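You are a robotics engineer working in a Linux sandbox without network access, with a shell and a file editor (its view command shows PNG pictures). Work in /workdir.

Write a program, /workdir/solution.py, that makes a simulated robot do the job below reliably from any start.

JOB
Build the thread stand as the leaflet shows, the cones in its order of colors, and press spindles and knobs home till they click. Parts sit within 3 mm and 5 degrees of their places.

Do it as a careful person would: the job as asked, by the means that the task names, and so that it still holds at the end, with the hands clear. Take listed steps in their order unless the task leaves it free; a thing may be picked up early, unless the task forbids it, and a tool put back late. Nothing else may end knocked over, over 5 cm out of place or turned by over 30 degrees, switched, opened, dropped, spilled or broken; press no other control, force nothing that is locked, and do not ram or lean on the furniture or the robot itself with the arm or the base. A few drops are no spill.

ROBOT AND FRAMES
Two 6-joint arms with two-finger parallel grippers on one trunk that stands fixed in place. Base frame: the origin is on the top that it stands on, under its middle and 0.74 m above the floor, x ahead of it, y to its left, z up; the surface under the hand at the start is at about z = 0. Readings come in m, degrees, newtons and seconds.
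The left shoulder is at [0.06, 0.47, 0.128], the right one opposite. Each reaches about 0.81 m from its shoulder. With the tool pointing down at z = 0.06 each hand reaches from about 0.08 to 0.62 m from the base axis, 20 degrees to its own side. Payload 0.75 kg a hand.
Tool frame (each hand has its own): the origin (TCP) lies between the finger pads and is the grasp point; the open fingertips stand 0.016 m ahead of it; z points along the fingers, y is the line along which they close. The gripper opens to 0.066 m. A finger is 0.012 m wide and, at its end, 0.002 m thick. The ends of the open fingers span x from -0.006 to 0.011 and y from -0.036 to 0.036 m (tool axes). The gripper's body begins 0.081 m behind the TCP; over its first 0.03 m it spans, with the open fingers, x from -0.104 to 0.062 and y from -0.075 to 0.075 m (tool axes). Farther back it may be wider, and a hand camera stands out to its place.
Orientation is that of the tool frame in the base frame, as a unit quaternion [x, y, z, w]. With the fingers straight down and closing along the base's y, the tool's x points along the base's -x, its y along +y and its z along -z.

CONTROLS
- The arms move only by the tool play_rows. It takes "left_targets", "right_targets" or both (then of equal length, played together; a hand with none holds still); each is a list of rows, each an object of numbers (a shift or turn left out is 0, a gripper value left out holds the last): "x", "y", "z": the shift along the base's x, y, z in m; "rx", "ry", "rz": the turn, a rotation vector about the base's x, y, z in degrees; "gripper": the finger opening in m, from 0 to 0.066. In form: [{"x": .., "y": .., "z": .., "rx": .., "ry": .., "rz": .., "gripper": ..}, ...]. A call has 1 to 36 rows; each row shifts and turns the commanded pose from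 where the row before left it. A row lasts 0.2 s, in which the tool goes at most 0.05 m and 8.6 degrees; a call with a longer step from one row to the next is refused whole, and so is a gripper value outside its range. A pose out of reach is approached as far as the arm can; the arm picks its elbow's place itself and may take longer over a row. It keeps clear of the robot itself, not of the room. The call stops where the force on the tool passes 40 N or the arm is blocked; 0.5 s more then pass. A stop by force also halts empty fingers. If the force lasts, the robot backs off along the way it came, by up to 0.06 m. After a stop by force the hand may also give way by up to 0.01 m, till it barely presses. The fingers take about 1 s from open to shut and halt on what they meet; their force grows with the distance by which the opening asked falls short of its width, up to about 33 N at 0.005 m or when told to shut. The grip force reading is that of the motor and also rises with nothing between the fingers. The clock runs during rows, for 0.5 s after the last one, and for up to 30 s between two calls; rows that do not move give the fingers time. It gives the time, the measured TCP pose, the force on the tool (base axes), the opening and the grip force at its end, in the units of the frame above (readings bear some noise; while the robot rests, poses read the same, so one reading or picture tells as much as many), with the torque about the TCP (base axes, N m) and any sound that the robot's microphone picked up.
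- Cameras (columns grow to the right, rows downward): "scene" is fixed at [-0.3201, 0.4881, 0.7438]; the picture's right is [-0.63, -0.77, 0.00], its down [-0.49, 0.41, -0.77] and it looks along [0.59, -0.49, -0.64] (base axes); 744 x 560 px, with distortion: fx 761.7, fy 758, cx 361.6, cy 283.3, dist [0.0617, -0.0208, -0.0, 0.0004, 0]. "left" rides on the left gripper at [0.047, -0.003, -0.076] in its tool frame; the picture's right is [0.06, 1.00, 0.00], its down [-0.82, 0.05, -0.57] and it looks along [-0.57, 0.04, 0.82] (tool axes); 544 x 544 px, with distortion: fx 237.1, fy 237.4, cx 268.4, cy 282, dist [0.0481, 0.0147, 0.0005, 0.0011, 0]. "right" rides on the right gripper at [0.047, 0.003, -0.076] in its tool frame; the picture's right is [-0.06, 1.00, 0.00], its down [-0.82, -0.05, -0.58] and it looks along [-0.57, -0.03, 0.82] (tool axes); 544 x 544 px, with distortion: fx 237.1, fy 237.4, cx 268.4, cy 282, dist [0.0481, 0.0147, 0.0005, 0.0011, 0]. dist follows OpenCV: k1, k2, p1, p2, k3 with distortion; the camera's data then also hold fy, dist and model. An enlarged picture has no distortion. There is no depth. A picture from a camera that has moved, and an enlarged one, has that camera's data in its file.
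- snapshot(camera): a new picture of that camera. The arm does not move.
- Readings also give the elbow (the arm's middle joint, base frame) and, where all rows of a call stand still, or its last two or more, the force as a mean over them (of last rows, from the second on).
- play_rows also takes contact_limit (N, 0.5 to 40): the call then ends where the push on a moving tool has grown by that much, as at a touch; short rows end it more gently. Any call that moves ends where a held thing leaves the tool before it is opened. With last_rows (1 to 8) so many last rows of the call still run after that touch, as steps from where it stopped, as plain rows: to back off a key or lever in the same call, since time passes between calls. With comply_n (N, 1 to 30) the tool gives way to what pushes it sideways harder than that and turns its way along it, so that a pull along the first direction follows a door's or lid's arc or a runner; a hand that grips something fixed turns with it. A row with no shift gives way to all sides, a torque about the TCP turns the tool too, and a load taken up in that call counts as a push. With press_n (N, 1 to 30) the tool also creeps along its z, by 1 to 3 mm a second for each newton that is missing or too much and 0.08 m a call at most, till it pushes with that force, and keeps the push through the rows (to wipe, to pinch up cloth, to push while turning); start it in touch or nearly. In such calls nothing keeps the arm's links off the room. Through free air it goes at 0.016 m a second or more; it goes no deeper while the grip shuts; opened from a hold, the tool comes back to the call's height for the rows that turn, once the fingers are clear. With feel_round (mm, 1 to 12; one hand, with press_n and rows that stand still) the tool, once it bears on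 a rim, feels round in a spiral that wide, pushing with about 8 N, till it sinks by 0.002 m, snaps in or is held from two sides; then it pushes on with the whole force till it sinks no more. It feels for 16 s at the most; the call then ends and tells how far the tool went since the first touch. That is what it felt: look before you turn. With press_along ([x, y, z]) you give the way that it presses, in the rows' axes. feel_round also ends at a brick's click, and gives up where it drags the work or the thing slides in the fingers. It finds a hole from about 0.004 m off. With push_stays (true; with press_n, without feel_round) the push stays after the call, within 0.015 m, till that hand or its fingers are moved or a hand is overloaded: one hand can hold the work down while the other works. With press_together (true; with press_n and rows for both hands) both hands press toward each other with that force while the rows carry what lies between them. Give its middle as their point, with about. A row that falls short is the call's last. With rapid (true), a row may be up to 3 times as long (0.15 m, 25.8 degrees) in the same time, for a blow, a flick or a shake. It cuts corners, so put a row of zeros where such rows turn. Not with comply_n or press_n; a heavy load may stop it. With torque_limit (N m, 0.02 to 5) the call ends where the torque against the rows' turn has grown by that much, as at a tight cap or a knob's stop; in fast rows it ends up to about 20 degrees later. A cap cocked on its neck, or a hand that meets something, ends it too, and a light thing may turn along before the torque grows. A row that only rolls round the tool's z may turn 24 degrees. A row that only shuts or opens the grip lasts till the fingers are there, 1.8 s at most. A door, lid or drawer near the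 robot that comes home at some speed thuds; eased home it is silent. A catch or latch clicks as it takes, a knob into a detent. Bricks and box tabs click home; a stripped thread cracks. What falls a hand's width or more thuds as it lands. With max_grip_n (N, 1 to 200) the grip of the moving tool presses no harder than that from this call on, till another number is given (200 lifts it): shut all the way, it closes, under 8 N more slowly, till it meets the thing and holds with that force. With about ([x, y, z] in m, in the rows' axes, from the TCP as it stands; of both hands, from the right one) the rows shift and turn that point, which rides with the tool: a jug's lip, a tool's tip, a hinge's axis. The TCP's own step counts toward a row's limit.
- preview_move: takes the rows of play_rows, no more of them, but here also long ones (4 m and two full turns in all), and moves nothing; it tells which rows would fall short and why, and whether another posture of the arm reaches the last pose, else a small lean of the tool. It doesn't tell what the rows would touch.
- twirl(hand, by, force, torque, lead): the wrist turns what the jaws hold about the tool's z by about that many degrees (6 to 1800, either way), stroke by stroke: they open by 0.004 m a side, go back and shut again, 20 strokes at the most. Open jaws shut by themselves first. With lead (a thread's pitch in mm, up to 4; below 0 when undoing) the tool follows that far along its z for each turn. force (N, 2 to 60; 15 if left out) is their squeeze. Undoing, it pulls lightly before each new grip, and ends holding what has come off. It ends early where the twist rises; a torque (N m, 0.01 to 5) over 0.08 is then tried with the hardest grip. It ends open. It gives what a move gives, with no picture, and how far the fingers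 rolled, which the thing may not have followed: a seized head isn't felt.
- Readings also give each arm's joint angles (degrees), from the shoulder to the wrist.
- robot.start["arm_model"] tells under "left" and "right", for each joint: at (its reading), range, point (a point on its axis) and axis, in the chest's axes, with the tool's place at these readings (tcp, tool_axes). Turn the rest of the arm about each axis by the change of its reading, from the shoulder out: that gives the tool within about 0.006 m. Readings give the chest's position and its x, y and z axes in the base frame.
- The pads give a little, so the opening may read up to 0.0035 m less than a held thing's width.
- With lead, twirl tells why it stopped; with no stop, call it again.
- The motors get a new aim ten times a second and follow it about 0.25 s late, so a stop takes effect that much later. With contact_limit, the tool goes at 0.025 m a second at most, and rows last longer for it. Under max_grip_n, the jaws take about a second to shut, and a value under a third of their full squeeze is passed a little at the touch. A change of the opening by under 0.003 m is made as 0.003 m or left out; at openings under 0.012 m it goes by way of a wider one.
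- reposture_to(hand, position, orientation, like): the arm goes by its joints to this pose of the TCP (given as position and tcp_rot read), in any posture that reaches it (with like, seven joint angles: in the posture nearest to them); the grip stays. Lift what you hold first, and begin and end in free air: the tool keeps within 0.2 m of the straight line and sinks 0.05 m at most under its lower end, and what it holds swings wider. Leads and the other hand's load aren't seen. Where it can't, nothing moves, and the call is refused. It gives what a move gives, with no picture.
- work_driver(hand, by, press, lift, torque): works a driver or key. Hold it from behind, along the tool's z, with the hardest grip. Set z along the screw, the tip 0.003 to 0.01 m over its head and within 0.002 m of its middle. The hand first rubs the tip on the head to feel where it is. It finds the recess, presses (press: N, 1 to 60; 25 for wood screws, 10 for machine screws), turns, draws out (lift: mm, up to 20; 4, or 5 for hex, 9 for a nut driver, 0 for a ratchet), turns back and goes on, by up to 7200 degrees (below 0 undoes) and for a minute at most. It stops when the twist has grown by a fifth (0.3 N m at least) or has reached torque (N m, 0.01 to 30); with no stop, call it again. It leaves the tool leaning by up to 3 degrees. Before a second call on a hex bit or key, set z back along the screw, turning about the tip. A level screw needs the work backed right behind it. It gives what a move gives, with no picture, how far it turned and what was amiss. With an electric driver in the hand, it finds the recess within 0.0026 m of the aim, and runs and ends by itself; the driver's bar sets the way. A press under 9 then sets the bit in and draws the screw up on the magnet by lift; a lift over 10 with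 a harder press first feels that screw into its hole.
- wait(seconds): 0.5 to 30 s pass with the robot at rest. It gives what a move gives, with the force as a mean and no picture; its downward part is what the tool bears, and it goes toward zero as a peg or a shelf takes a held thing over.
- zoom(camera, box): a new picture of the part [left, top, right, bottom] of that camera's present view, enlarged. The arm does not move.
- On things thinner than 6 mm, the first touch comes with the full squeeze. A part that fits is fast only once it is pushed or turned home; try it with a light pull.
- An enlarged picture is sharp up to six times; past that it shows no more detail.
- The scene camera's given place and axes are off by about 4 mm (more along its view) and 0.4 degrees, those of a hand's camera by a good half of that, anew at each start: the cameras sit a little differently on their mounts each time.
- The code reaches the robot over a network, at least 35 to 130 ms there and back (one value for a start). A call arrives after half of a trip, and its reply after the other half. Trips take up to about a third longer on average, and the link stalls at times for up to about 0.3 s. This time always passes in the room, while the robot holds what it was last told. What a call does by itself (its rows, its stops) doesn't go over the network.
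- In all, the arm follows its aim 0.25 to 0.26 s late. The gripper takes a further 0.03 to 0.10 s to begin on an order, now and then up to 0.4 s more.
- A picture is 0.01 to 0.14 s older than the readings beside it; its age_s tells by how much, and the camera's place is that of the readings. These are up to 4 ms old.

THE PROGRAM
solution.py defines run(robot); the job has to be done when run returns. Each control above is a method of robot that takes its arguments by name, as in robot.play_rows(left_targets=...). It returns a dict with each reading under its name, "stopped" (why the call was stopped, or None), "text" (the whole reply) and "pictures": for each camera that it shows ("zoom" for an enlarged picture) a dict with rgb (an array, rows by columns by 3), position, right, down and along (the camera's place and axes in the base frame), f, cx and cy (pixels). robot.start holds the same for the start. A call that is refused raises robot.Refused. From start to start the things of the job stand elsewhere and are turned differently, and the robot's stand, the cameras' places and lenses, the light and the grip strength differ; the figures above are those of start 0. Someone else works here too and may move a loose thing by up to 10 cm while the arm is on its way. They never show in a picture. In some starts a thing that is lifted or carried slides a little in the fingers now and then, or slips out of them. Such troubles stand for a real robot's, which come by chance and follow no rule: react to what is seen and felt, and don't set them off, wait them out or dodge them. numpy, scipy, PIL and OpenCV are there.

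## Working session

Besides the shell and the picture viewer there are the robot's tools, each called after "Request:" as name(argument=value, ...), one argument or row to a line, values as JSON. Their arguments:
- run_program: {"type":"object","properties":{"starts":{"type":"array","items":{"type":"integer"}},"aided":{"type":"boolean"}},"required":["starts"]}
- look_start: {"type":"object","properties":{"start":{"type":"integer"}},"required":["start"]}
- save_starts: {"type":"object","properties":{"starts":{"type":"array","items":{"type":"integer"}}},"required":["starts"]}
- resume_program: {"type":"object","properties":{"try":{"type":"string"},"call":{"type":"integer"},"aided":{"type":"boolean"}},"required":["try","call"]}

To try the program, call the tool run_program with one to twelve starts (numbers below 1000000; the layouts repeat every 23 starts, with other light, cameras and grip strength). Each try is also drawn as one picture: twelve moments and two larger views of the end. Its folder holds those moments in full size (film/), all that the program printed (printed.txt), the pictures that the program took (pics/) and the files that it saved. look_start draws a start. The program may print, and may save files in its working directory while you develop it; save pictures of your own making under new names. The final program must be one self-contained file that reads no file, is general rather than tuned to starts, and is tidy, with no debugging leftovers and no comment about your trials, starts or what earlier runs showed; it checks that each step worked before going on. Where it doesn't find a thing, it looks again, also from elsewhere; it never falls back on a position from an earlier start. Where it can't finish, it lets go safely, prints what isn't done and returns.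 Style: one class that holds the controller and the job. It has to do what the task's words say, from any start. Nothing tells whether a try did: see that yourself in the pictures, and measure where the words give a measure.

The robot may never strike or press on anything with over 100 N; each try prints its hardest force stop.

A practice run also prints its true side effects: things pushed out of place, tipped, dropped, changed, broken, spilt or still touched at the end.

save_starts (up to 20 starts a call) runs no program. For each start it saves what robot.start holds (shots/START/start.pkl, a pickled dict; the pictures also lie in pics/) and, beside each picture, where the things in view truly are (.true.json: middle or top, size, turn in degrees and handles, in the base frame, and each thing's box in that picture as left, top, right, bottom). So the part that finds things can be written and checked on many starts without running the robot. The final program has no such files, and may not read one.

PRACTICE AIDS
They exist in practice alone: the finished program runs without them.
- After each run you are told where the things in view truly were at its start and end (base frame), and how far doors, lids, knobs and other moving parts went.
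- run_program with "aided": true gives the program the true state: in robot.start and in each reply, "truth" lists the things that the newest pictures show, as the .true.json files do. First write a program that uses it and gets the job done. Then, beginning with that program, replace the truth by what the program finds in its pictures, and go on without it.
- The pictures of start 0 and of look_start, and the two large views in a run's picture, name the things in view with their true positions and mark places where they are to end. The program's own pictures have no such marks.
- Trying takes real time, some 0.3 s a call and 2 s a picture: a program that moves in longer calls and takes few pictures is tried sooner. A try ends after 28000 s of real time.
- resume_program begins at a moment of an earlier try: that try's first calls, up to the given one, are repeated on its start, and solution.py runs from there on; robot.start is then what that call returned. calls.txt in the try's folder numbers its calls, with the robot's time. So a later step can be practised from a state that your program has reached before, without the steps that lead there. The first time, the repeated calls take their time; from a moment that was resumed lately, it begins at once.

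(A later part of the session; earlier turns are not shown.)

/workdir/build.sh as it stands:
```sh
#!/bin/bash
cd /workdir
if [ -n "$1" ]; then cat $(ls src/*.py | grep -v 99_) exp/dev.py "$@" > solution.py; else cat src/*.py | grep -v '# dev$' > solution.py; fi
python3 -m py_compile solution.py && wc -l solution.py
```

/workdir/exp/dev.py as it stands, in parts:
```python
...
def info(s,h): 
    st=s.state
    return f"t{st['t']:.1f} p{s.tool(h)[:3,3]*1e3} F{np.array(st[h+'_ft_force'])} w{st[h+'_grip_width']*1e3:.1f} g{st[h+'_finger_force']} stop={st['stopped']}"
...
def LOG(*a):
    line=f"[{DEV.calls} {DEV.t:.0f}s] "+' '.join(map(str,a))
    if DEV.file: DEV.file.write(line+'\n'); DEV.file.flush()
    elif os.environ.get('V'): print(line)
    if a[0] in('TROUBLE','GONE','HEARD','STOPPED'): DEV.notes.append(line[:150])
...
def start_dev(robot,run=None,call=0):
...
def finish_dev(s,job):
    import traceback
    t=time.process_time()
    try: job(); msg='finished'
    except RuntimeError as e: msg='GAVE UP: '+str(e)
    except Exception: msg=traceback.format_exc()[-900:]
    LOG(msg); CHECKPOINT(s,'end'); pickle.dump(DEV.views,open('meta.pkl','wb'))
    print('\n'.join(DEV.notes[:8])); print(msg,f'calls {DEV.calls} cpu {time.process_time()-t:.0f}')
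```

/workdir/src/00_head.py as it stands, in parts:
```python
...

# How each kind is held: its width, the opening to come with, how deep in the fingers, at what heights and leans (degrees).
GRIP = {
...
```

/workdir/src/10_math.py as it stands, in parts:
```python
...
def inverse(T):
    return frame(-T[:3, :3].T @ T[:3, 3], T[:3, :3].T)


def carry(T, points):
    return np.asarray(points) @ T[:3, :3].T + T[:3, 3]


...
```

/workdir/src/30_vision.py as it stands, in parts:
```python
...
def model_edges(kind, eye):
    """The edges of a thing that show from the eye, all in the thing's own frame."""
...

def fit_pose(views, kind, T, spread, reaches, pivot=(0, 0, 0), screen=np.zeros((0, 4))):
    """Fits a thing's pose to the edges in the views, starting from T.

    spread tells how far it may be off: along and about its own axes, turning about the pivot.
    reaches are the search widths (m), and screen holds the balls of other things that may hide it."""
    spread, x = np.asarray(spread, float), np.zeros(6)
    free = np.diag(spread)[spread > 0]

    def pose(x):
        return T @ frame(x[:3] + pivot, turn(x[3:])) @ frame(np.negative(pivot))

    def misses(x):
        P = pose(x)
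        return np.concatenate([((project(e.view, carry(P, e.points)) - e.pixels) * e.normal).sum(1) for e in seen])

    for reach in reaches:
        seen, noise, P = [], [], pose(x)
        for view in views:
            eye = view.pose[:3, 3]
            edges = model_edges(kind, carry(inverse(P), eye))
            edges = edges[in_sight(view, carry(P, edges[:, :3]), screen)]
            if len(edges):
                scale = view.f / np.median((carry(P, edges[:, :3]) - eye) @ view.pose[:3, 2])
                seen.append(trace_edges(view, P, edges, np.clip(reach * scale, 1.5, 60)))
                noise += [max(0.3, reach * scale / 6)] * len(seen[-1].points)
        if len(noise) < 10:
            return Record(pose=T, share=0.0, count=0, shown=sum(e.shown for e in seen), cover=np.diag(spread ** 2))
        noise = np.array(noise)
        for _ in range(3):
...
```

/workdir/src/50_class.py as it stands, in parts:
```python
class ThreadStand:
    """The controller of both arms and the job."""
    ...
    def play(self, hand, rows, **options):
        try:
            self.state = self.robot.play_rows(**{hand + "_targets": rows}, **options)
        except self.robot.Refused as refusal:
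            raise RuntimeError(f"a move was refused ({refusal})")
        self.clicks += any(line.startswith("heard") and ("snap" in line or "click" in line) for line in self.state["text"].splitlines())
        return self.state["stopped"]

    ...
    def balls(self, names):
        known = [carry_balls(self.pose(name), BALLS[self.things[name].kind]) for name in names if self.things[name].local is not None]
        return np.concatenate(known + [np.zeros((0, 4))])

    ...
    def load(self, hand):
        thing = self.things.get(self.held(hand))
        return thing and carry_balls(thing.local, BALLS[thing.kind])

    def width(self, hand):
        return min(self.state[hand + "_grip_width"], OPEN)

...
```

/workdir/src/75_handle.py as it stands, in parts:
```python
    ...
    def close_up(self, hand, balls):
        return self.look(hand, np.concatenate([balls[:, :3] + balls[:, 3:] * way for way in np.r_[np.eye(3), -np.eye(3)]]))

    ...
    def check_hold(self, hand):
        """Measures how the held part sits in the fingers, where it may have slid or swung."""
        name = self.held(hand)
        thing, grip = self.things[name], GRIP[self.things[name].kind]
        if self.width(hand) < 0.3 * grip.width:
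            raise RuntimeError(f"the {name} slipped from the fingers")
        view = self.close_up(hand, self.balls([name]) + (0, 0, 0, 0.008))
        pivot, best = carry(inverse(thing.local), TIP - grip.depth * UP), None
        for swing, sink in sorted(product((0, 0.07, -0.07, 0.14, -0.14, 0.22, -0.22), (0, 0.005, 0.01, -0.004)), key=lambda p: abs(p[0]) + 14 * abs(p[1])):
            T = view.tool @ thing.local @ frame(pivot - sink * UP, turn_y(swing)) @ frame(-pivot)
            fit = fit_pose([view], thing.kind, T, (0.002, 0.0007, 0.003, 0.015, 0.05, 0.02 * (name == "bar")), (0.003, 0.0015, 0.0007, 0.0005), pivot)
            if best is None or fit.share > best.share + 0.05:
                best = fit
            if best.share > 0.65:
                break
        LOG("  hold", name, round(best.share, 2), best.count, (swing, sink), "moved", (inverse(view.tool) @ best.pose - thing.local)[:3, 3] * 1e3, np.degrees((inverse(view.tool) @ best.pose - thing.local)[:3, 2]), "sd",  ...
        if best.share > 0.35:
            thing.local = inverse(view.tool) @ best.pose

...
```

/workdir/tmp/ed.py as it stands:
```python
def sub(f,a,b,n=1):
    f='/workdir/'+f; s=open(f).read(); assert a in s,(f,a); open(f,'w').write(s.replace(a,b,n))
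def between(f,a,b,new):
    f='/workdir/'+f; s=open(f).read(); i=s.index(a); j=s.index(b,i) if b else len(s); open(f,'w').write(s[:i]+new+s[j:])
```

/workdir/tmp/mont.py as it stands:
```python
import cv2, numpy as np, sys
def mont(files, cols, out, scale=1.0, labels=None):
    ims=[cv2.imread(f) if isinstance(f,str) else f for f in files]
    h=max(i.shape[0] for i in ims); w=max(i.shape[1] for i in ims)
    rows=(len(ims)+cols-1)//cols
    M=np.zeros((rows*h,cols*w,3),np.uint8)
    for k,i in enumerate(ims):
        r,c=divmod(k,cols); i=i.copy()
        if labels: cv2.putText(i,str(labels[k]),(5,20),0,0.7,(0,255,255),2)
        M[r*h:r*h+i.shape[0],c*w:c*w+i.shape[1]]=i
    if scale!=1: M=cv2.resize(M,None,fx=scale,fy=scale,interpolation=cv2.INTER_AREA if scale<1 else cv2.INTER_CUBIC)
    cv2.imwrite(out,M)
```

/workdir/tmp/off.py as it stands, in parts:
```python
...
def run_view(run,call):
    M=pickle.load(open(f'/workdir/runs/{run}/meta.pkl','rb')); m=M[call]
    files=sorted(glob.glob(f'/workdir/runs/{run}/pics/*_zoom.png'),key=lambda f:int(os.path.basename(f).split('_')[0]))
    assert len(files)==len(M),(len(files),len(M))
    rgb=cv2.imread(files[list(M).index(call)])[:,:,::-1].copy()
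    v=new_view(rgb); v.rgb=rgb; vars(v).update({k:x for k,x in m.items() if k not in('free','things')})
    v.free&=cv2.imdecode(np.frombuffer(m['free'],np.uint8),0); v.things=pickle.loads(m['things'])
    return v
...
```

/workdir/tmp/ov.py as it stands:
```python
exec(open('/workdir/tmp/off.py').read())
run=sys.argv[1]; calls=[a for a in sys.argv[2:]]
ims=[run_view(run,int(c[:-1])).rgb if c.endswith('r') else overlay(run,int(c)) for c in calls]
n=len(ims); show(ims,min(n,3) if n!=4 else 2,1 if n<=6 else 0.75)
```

```bash
cd /workdir && cat runs/030_start0/log.txt | grep -v spotted | grep -E "try|lowered|push|press|TROUBLE|pad" | cut -c1-200 | head -60; python3 tmp/ov.py 030_start0 $(grep "measure pad" runs/030_start0/log.txt | head -3 | sed 's/\[\([0-9]*\).*/\1/')
```

```text
[94 176s]   try [-0.2  0.5  2.9] [-0.3  1.   1.8] [ 0.2 -0.5  2.6] [ 0.2 -0.5  2.6] [ 0.3 -0.6 -2.3] [ 0.7 -0.4 -2.6]
[99 182s]   try [-1.  -0.3  3.6] [-0.1 -0.1  4.1] [0.1 0.  1.5] [0.1 0.  1.5] [ 0.4 -0.3 -1.8] [ 0.9 -0.3 -3.3]
[100 183s]   lowered [ 0.85 -0.94  3.79] F[-1.2  0.   3.4] w10.7 stop=None
[123 220s]   try [0.8 0.7 5.8] [0.6 0.5 4.3] [ 0.9 -0.6  3.9] [0.4 0.3 2.1] [-0.   0.5 -3.1] [-0.1 -0.1 -3.9]
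[124 221s]   lowered [ 0.15 -0.51  1.3 ] F[ 2.  -1.3  3.9] w10.7 stop=None
[149 260s]   try [ 0.6 -0.1  6.9] [-0.  -0.1  4.1] [ 0.2 -0.4  2.4] [ 0.2 -0.4  2.4] [-0.1  1.3 -1.7] [ 0.2  0.5 -6. ]
[150 261s]   lowered [-0.08  0.08 -0.14] F[ 2.3 -2.   6.4] w10.4 stop=None
[179 304s]   try [-0.4 -1.2  6.8] [1.5 0.3 4.2] [1.2 0.4 3.7] [-0.4  0.2  2.5] [-0.9 -0.6 -1.4] [-0.2 -0.2 -4.8]
[180 305s]   lowered [-0.14 -0.08 -0.1 ] F[ 0.3 -0.3  5.4] w10.7 stop=None
[183 308s] press spindle 4 right cost 4.3
[191 323s]   push 12 [ 0.36  0.12 -0.76] F[-2.7 -5.2  9.5] w0.0 stop=None 0
[192 324s]   push 22 [-0.05  0.19 -1.69] F[ 2.8  8.2 16.6] w0.0 stop=None 1
[194 327s] checkpoint press the spindle 4 home
[194 327s] press spindle 2 right cost 4.9
[201 334s]   push 12 [ 0.5  -0.62 -0.49] F[-2.7 -3.5  7.8] w0.0 stop=None 0
[202 335s]   push 22 [-0.27  0.48 -0.6 ] F[ 1.9  4.4 16.3] w0.0 stop=None 0
[203 336s]   push 28 [-0.72  0.23 -1.85] F[ 0.9  4.7 22.4] w0.0 stop=None 1
[205 340s] checkpoint press the spindle 2 home
[205 340s] press spindle 1 left cost 4.9
[213 355s]   push 12 [ 0.36 -0.18  0.01] F[-3.4  6.8 10.8] w0.0 stop=None 0
[214 356s]   push 22 [-0.84  1.04  0.11] F[ 2.6 -7.1 19.6] w0.0 stop=None 0
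[215 357s]   push 28 [-0.32  0.38 -0.07] F[-1.4  5.  25.6] w0.0 stop=None 0
[216 358s]   push 33 [-0.32  0.38 -1.07] F[-0.5 -1.7 33. ] w0.0 stop=None 1
[218 361s] checkpoint press the spindle 1 home
[218 361s] press spindle 3 left cost 4.4
[225 368s]   push 12 [-0.35 -0.33  0.18] F[-2.5  4.4 11. ] w0.0 stop=None 0
[226 369s]   push 22 [ 0.18  0.36 -0.42] F[ 3.3 -6.5 20.5] w0.0 stop=None 1
[228 372s] checkpoint press the spindle 3 home
[228 372s] pick pad 4 left lean 10 cost 2.2 
[230 383s]   measure pad 4 0.65 82 [ 0.23 -0.52 -2.87] [-0.  0.] [0.05 0.08 0.2 ]
[233 385s]   measure pad 4 0.63 79 [ 0.39  0.21 -0.05] [-0.01 -0.02] [0.05 0.08 0.12]
[239 394s] TROUBLE the fingers missed the pad 4
[239 394s] pick pad 4 left lean 10 cost 2.3 
[241 402s]   measure pad 4 0.66 84 [-0.03 -0.01 -0.19] [-0.02  0.  ] [0.04 0.09 0.2 ]
[244 404s]   measure pad 4 0.61 76 [0.41 0.16 0.36] [-0.04 -0.03] [0.04 0.08 0.13]
[252 415s] TROUBLE the fingers missed the pad 4
[252 415s] pick pad 4 left lean 10 cost 2.4 
[254 422s]   measure pad 4 0.68 87 [ 0.62  1.23 -0.32] [-0.07 -0.02] [0.03 0.09 0.2 ]
[257 425s]   measure pad 4 0.59 74 [0.43 0.51 0.31] [-0.11 -0.07] [0.04 0.08 0.13]
[267 437s] TROUBLE the fingers missed the pad 4
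[267 437s] pick pad 4 left lean 10 cost 3.3 
[269 444s]   measure pad 4 0.67 85 [-0.34 -1.09 -0.47] [-0.11 -0.06] [0.05 0.08 0.21]
[272 447s]   measure pad 4 0.54 68 [0.63 0.17 0.15] [-0.14 -0.07] [0.05 0.09 0.15]
[280 458s] TROUBLE the fingers missed the pad 4
[280 458s] pick pad 4 left lean 10 cost 2.5 
[282 465s]   measure pad 4 0.64 82 [ 1.47 -0.5   0.04] [-0.16 -0.06] [0.04 0.09 0.2 ]
[285 467s]   measure pad 4 0.6 74 [0.66 0.15 0.23] [-0.18 -0.09] [0.04 0.09 0.14]
[292 476s] TROUBLE the fingers missed the pad 4
[292 476s] pick pad 4 left lean 10 cost 2.3 
[294 483s]   measure pad 4 0.64 82 [-0.4  -2.09 -0.26] [-0.2  -0.07] [0.03 0.09 0.19]
[297 486s]   measure pad 4 0.61 76 [0.48 0.38 0.08] [-0.24 -0.09] [0.04 0.09 0.14]
[303 494s] TROUBLE the fingers missed the pad 4
[303 494s] pick pad 4 left lean 10 cost 2.8 
[305 500s]   measure pad 4 0.62 79 [ 0.64 -2.07 -0.  ] [-0.26 -0.07] [0.03 0.09 0.21]
[308 503s]   measure pad 4 0.63 79 [0.38 0.16 0.36] [-0.3  -0.11] [0.04 0.08 0.13]
[318 516s] TROUBLE the fingers missed the pad 4
[318 516s] pick pad 4 left lean 10 cost 2.7 
[320 522s]   measure pad 4 0.62 79 [ 0.64 -0.54 -0.57] [-0.32 -0.09] [0.04 0.1  0.21]
[323 525s]   measure pad 4 0.64 79 [0.45 0.47 0.5 ] [-0.35 -0.11] [0.04 0.08 0.12]
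[333 537s] TROUBLE the fingers missed the pad 4Traceback (most recent call last):
  File "/workdir/tmp/ov.py", line 3, in <module>
    ims=[run_view(run,int(c[:-1])).rgb if c.endswith('r') else overlay(run,int(c)) for c in calls]
                                                               ~~~~~~~^^^^^^^^^^^^
  File "<string>", line 58, in overlay
  File "<string>", line 54, in state_at
  File "<string>", line 48, in run_view
AssertionError: (97, 96)
```

View /workdir/tmp/m.png

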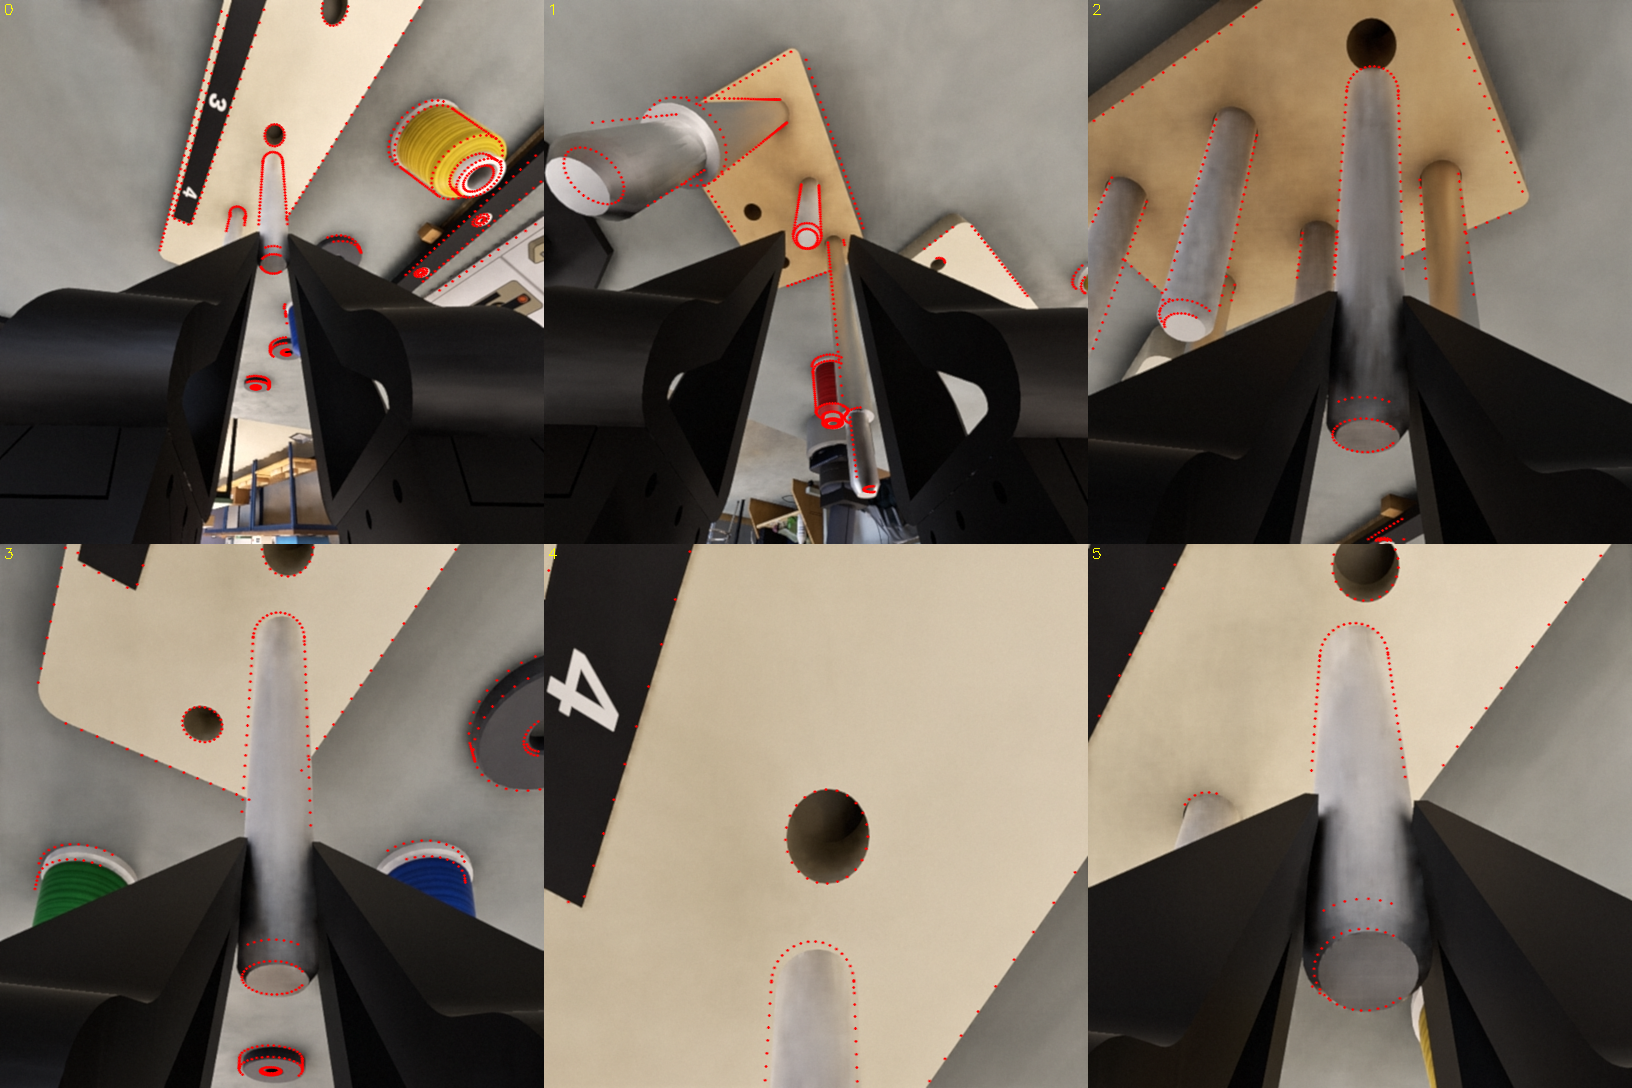

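```bash
cd /workdir && python3 - <<'E'
exec(open('/workdir/tmp/ed.py').read())
sub('tmp/off.py',"    assert len(files)==len(M),(len(files),len(M))\n","    files=files[-len(M):]\n")
E
cat > exp/j2.py <<'E'
def run(robot):
    s=start_dev(robot,'030_start0',237)
    h='left'; print(info(s,h))
E
sed -n '225,245p' runs/030_start0/calls.txt; grep -n "at grasp" runs/030_start0/log.txt | tail -8; python3 tmp/ov.py 030_start0 230 233 241
cat > exp/j2.py <<'E'
def run(robot):
    s=start_dev(robot,'030_start0',228)
    g=s.grip
    def grip(h,o,**k):
        if o: return g(h,o,**k)
        for o in (0.05,0.046,0.043,0.04,0.03,0):
            g(h,o); s.play(h,[{}]*2); print(o,info(s,h)); s.close_up(h,s.balls(['pad 4']))
        raise ValueError
    s.grip=grip
    finish_dev(s,s.build)
E
./build.sh exp/j2.py
```

```text
225 368.3 s play_rows
226 369.3 s play_rows
227 370.5 s play_rows
228 372.3 s play_rows
229 382.7 s play_rows
230 382.8 s zoom
231 382.9 s zoom
232 385.4 s play_rows
233 385.5 s zoom
234 385.6 s zoom
235 386.9 s play_rows
236 388.3 s play_rows
237 390.0 s play_rows
238 392.0 s play_rows
239 393.6 s play_rows
240 401.9 s play_rows
241 402.0 s zoom
242 402.1 s zoom
243 404.4 s play_rows
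244 404.4 s zoom
245 404.6 s zoom
109:[289 472s]   at grasp [-0.29  0.65 -0.7 ]
114:[300 489s]   at grasp [-0.19 -0.86  1.27]
119:[315 511s]   at grasp [-0.08  1.26 -2.02]
124:[330 533s]   at grasp [-0.52  0.19  0.65]
129:[342 558s]   at grasp [ 0.9   0.25 -0.12]
134:[356 584s]   at grasp [ 0.33  0.1  -2.42]
139:[368 611s]   at grasp [0.64 0.15 1.28]
144:[382 639s]   at grasp [ 0.14 -0.12 -1.81]
1599 solution.py
```

Request:
resume_program(
  try="030_start0",
  call=228,
)

```text
start 0: the program ran to its end; ended at 373 s after 0 calls; force stops 0; side effects: none; picture: runs/031_start0/film.png
truly, at the start (base frame, m): thread stand base middle [0.269, 0.007, 0.011], turned -92.0 degrees; felt pad middle [0.379, -0.1, 0.005], turned 95.0 degrees; embroidery cone middle [0.373, 0.015, 0.035], turned 2.0 degrees; felt pad middle [0.424, -0.404, 0.005], turned -24.0 degrees; embroidery cone middle [0.104, 0.11, 0.035], turned 20.0 degrees; felt pad middle [0.418, -0.273, 0.005], turned 145.0 degrees; embroidery cone middle [0.393, -0.185, 0.035], turned -100.0 degrees; felt pad middle [0.02, -0.132, 0.005], turned 139.0 degrees; embroidery cone middle [0.255, -0.258, 0.035], turned 167.0 degrees; thread guide bar middle [0.449, 0.023, 0.017], turned -87.0 degrees; guide post middle [0.281, 0.314, 0.091], turned -117.0 degrees; guide post middle [0.241, 0.233, 0.091], turned -117.0 degrees; spindle middle [0.242, 0.334, 0.053], turned -117.0 degrees; spindle middle [0.222, 0.293, 0.053], turned -117.0 degrees; spindle middle [0.202, 0.253, 0.053], turned -117.0 degrees; spindle middle [0.261, 0.274, 0.053], turned -117.0 degrees
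truly, at the end (base frame, m): thread stand base middle [0.269, 0.007, 0.011], turned -92.0 degrees; felt pad middle [0.379, -0.1, 0.005], turned 95.0 degrees; embroidery cone middle [0.373, 0.015, 0.035], turned 2.0 degrees; felt pad middle [0.424, -0.404, 0.005], turned -24.0 degrees; embroidery cone middle [0.104, 0.11, 0.035], turned 20.0 degrees; felt pad middle [0.418, -0.273, 0.005], turned 145.0 degrees; embroidery cone middle [0.393, -0.185, 0.035], turned -100.0 degrees; felt pad middle [0.02, -0.132, 0.005], turned 139.0 degrees; embroidery cone middle [0.255, -0.258, 0.035], turned 167.0 degrees; thread guide bar middle [0.449, 0.023, 0.017], turned -87.0 degrees; guide post middle [0.282, 0.314, 0.091], turned -116.0 degrees; guide post middle [0.242, 0.234, 0.091], turned -116.0 degrees; spindle middle [0.272, -0.086, 0.054], turned -125.0 degrees; spindle middle [0.276, 0.038, 0.054], turned -149.0 degrees; spindle middle [0.274, -0.024, 0.054], turned -163.0 degrees; spindle middle [0.278, 0.1, 0.054], turned -34.0 degrees

Traceback (most recent call last):
  File "solution.py", line 1585, in finish_dev
    try: job(); msg='finished'
         ~~~^^
  File "solution.py", line 1508, in build
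    self.insist(lambda: self.advance(kind, hole), lambda: self.part_at(kind, hole), f"put a {kind} in place")
    ~~~~~~~~~~~^^^^^^^^^^^^^^^^^^^^^^^^^^^^^^^^^^^^^^^^^^^^^^^^^^^^^^^^^^^^^^^^^^^^^^^^^^^^^^^^^^^^^^^^^^^^^^
  File "solution.py", line 1479, in insist
    CHECKPOINT(self, what)  # dev
    ~~~~~~~~~~^^^^^^^^^^^^
  File "solution.py", line 1559, in CHECKPOINT
    LOG('checkpoint',what); save_state(s,f'state_{DEV.calls}.pkl'); pickle.dump(DEV.views,open('meta.pkl','wb'))
                            ~~~~~~~~~~^^^^^^^^^^^^^^^^^^^^^^^^^^^^
  File "solution.py", line 1522, in save_state
    pickle.dump(d,open(name,'wb'))
    ~~~~~~~~~~~^^^^^^^^^^^^^^^^^^^
AttributeError: Can't get local object 'run.<locals>.grip'
 calls 228 cpu 0
```

```bash
cd /workdir && cat > exp/j2.py <<'E'
def run(robot):
    s=start_dev(robot,'030_start0',228)
    g=ThreadStand.grip
    def grip(s,h,o,**k):
        if o: return g(s,h,o,**k)
        for o in (0.05,0.046,0.043,0.04,0.03,0):
            g(s,h,o); s.play(h,[{}]*2); print(o,info(s,h)); s.close_up(h,s.balls(['pad 4']))
        raise ValueError
    ThreadStand.grip=grip
    finish_dev(s,s.build)
E
sed -i 's/traceback.format_exc()\[-900:\]/traceback.format_exc()[-500:]/' exp/dev.py; ./build.sh exp/j2.py
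```

```text
1599 solution.py
```

Request:
resume_program(
  try="030_start0",
  call=228,
)

```text
start 0: the program ran to its end; ended at 408 s after 29 calls; force stops 0; side effects: ts pad3 is still touched; picture: runs/032_start0/film.png
truly, at the start (base frame, m): thread stand base middle [0.269, 0.007, 0.011], turned -92.0 degrees; felt pad middle [0.379, -0.1, 0.005], turned 95.0 degrees; embroidery cone middle [0.373, 0.015, 0.035], turned 2.0 degrees; felt pad middle [0.424, -0.404, 0.005], turned -24.0 degrees; embroidery cone middle [0.104, 0.11, 0.035], turned 20.0 degrees; felt pad middle [0.418, -0.273, 0.005], turned 145.0 degrees; embroidery cone middle [0.393, -0.185, 0.035], turned -100.0 degrees; felt pad middle [0.02, -0.132, 0.005], turned 139.0 degrees; embroidery cone middle [0.255, -0.258, 0.035], turned 167.0 degrees; thread guide bar middle [0.449, 0.023, 0.017], turned -87.0 degrees; guide post middle [0.281, 0.314, 0.091], turned -117.0 degrees; guide post middle [0.241, 0.233, 0.091], turned -117.0 degrees; spindle middle [0.242, 0.334, 0.053], turned -117.0 degrees; spindle middle [0.222, 0.293, 0.053], turned -117.0 degrees; spindle middle [0.202, 0.253, 0.053], turned -117.0 degrees; spindle middle [0.261, 0.274, 0.053], turned -117.0 degrees
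truly, at the end (base frame, m): thread stand base middle [0.269, 0.007, 0.011], turned -92.0 degrees; felt pad middle [0.379, -0.1, 0.005], turned 95.0 degrees; embroidery cone middle [0.373, 0.015, 0.035], turned 2.0 degrees; felt pad middle [0.424, -0.404, 0.005], turned -24.0 degrees; embroidery cone middle [0.104, 0.11, 0.035], turned 20.0 degrees; felt pad middle [0.418, -0.273, 0.005], turned 145.0 degrees; embroidery cone middle [0.393, -0.185, 0.035], turned -100.0 degrees; felt pad middle [0.021, -0.132, 0.005], turned 136.0 degrees; embroidery cone middle [0.255, -0.258, 0.035], turned 167.0 degrees; thread guide bar middle [0.449, 0.023, 0.017], turned -87.0 degrees; guide post middle [0.282, 0.314, 0.091], turned -116.0 degrees; guide post middle [0.242, 0.234, 0.091], turned -116.0 degrees; spindle middle [0.272, -0.086, 0.054], turned -125.0 degrees; spindle middle [0.276, 0.038, 0.054], turned -149.0 degrees; spindle middle [0.274, -0.024, 0.054], turned -163.0 degrees; spindle middle [0.278, 0.1, 0.054], turned -34.0 degrees
0.05 t394.5 p[  19.95 -133.19   15.48] F[ -0.2 -14.8   3.6] w50.3 g2.5 stop=None
0.046 t397.4 p[  19.97 -131.9    15.33] F[-0.6  2.7  2.3] w47.0 g0.1 stop=None
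0.043 t400.6 p[  19.81 -131.69   15.64] F[-0.4  8.1  0.1] w43.3 g0.9 stop=None
0.04 t403.0 p[  19.81 -131.69   15.74] F[ 0.2 -2.3 -0.2] w38.5 g3.5 stop=None
0.03 t405.7 p[  19.81 -131.69   15.84] F[-0.1 -3.4  0.8] w31.8 g13.0 stop=None
0 t407.8 p[  19.8  -131.99   15.95] F[-0.5 -4.  -0.7] w28.5 g30.4 stop=None
[246 399s] STOPPED stopped in row 1 (left hand): the held thing left the tool; the commanded pose is now the measured one
[249 402s] STOPPED stopped in row 1 (left hand): the held thing left the tool; the commanded pose is now the measured one
  File "solution.py", line 1482, in insist
    step()
    ~~~~^^
  File "solution.py", line 1508, in <lambda>
    self.insist(lambda: self.advance(kind, hole), lambda: self.part_at(kind, hole), f"put a {kind} in place")
                        ~~~~~~~~~~~~^^^^^^^^^^^^
  File "solution.py", line 1470, in advance
    self.pick(grasp)
    ~~~~~~~~~^^^^^^^
  File "solution.py", line 1326, in pick
    width = self.grip(hand, 0)
  File "solution.py", line 1597, in grip
    raise ValueError
ValueError
 calls 257 cpu 7
```

```bash
cd /workdir && python3 - <<'E'
import pickle
k=list(pickle.load(open('runs/032_start0/meta.pkl','rb'))); print(k)
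import os; os.system('python3 tmp/ov.py 032_start0 '+' '.join(map(str,k[-6:])))
E
```

```text
[230, 231, 233, 234, 242, 245, 248, 251, 254, 257]
```

View /workdir/tmp/m.png

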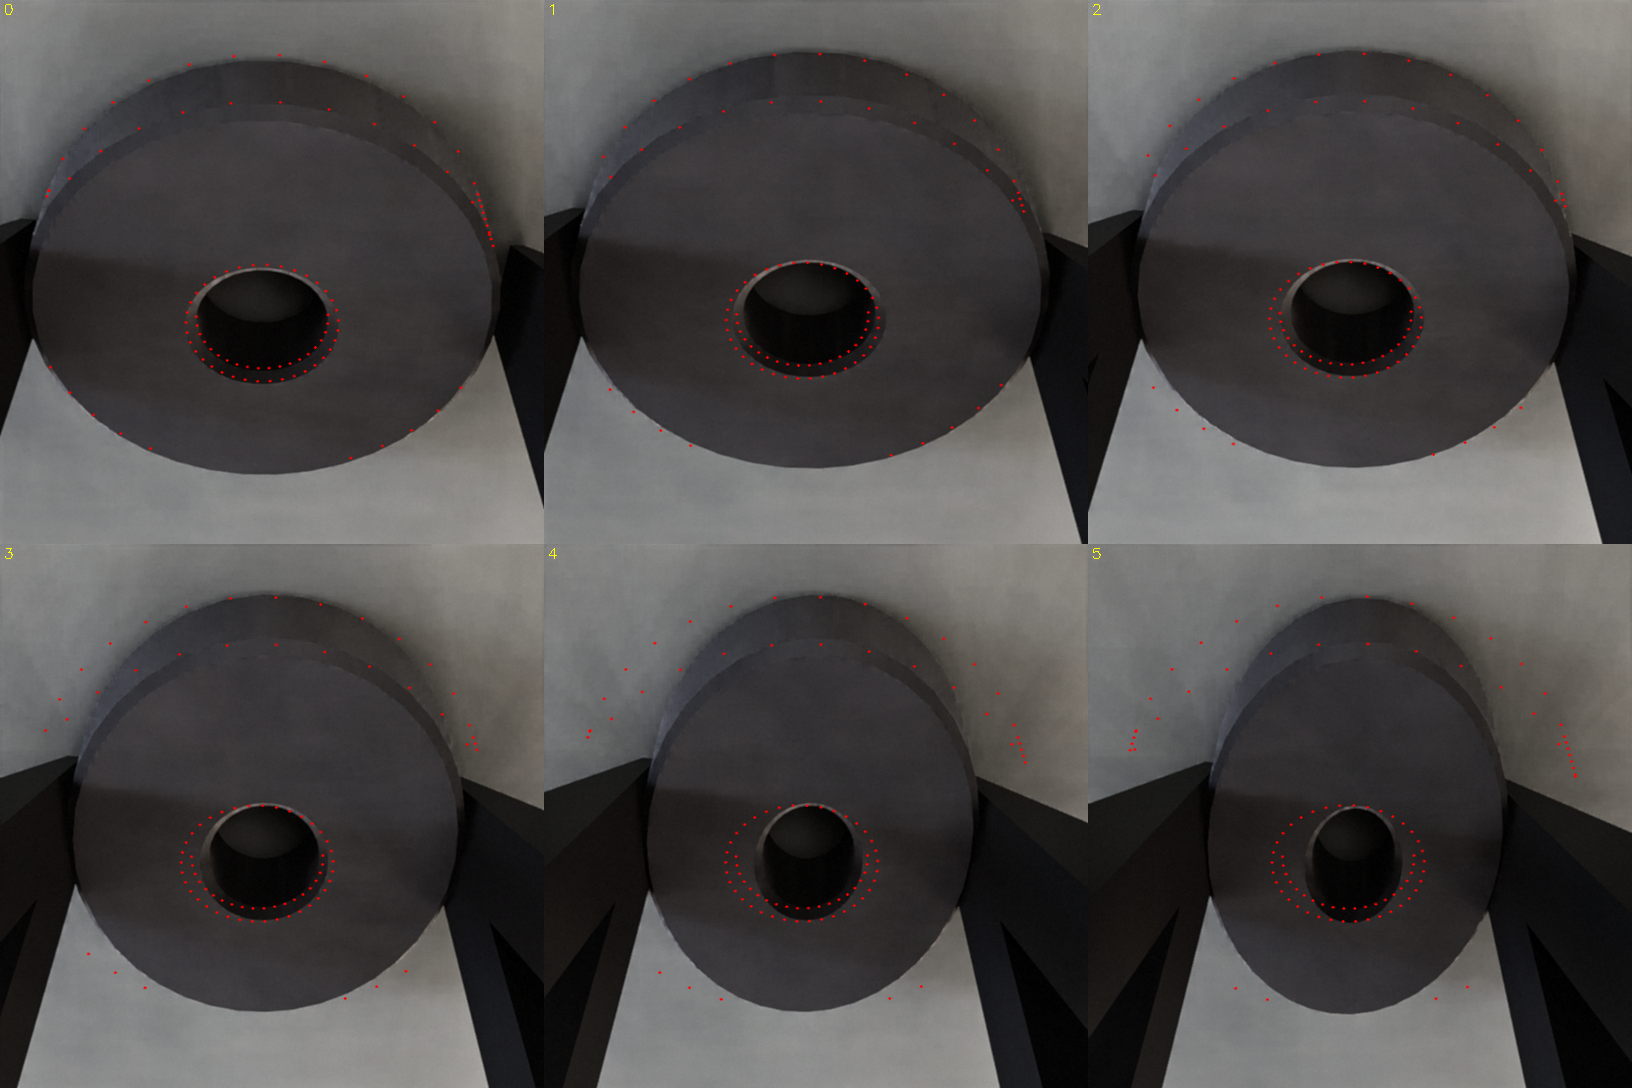

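```bash
cd /workdir && python3 - <<'E'
exec(open('/workdir/tmp/ed.py').read())
sub('src/30_vision.py','def fit_pose(views, kind, T, spread, reaches, pivot=(0, 0, 0), screen=np.zeros((0, 4))):','def fit_pose(views, kind, T, spread, reaches, pivot=(0, 0, 0), screen=np.zeros((0, 4)), squash=1.0):')
sub('src/30_vision.py','''    reaches are the search widths (m), and screen holds the balls of other things that may hide it."""''','''    reaches are the search widths (m), screen holds the balls of other things that may hide it,
    and squash is the share of its width along y that is left in a grip."""''')
sub('src/30_vision.py','''            edges = model_edges(kind, carry(inverse(P), eye))
''','''            edges = model_edges(kind, carry(inverse(P), eye)) * np.r_[np.tile((1, squash, 1), 3), 1]
''')
sub('src/75_handle.py','''(0.003, 0.0015, 0.0007, 0.0005), pivot)
''','''(0.003, 0.0015, 0.0007, 0.0005), pivot,
                           squash=min(1.0, (self.width(hand) + 0.001) / grip.width) if grip.pinch else 1.0)
''')
sub('src/75_handle.py','''        width = self.grip(hand, 0)
        if not -0.005 < width - grip.width < 0.003:
''','''        width = self.grip(hand, grip.pinch)
        LOG("  width", width * 1e3, self.state[hand + "_finger_force"])  # dev
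        if not grip.pinch and not -0.005 < width - grip.width < 0.003:
''')
s=open('/workdir/src/00_head.py').read()
import re
s=re.sub(r'(gape=0\.\d+), depth',r'\1, pinch=0, depth',s).replace('gape=0.064, pinch=0,','gape=0.064, pinch=0.041,')
s=s.replace('its width, the opening to come with, how deep','its width, the openings to come with and to close to, how deep')
open('/workdir/src/00_head.py','w').write(s)
E
cat > exp/j1.py <<'E'
STOP_AT='bar'
def run(robot):
    s=start_dev(robot,'030_start0',228)
    finish_dev(s,s.build)
E
./build.sh exp/j1.py
```

```text
1596 solution.py
```

Request:
resume_program(
  try="030_start0",
  call=228,
)

```text
start 0: the program ran to its end; ended at 796 s after 284 calls; force stops 0; side effects: none; picture: runs/033_start0/film.png
truly, at the start (base frame, m): thread stand base middle [0.269, 0.007, 0.011], turned -92.0 degrees; felt pad middle [0.379, -0.1, 0.005], turned 95.0 degrees; embroidery cone middle [0.373, 0.015, 0.035], turned 2.0 degrees; felt pad middle [0.424, -0.404, 0.005], turned -24.0 degrees; embroidery cone middle [0.104, 0.11, 0.035], turned 20.0 degrees; felt pad middle [0.418, -0.273, 0.005], turned 145.0 degrees; embroidery cone middle [0.393, -0.185, 0.035], turned -100.0 degrees; felt pad middle [0.02, -0.132, 0.005], turned 139.0 degrees; embroidery cone middle [0.255, -0.258, 0.035], turned 167.0 degrees; thread guide bar middle [0.449, 0.023, 0.017], turned -87.0 degrees; guide post middle [0.281, 0.314, 0.091], turned -117.0 degrees; guide post middle [0.241, 0.233, 0.091], turned -117.0 degrees; spindle middle [0.242, 0.334, 0.053], turned -117.0 degrees; spindle middle [0.222, 0.293, 0.053], turned -117.0 degrees; spindle middle [0.202, 0.253, 0.053], turned -117.0 degrees;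 spindle middle [0.261, 0.274, 0.053], turned -117.0 degrees
truly, at the end (base frame, m): thread stand base middle [0.269, 0.007, 0.011], turned -92.0 degrees; felt pad middle [0.377, -0.101, 0.005], turned 96.0 degrees; embroidery cone middle [0.279, 0.099, 0.066], turned -1.0 degrees; felt pad middle [0.277, 0.037, 0.026], turned -94.0 degrees; embroidery cone middle [0.277, 0.037, 0.066], turned 36.0 degrees; felt pad middle [0.274, -0.024, 0.026], turned 127.0 degrees; embroidery cone middle [0.274, -0.025, 0.066], turned -38.0 degrees; felt pad middle [0.278, 0.099, 0.026], turned -147.0 degrees; embroidery cone middle [0.272, -0.087, 0.056], turned 162.0 degrees; thread guide bar middle [0.449, 0.023, 0.017], turned -87.0 degrees; guide post middle [0.271, -0.141, 0.092], turned -137.0 degrees; guide post middle [0.28, 0.155, 0.092], turned -126.0 degrees; spindle middle [0.272, -0.086, 0.054], turned -125.0 degrees; spindle middle [0.276, 0.038, 0.054], turned -150.0 degrees; spindle middle [0.274, -0.024, 0.054], turned -163.0 degrees; spindle middle [0.278, 0.1, 0.054], turned -34.0 degrees
[240 394s] STOPPED stopped in row 1 (left hand): the held thing left the tool; the commanded pose is now the measured one
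[268 436s] TROUBLE the pad 4 did not go in
[293 475s] STOPPED stopped in row 1 (right hand): the held thing left the tool; the commanded pose is now the measured one
[294 476s] STOPPED stopped in row 3 (right hand): the held thing left the tool; the commanded pose is now the measured one
[306 496s] STOPPED stopped in row 16 (right hand): the held thing left the tool; the commanded pose is now the measured one
[320 517s] STOPPED stopped in row 1 (right hand): the held thing left the tool; the commanded pose is now the measured one
[349 558s] STOPPED stopped in row 1 (right hand): the held thing left the tool; the commanded pose is now the measured one
finished calls 512 cpu 19
```

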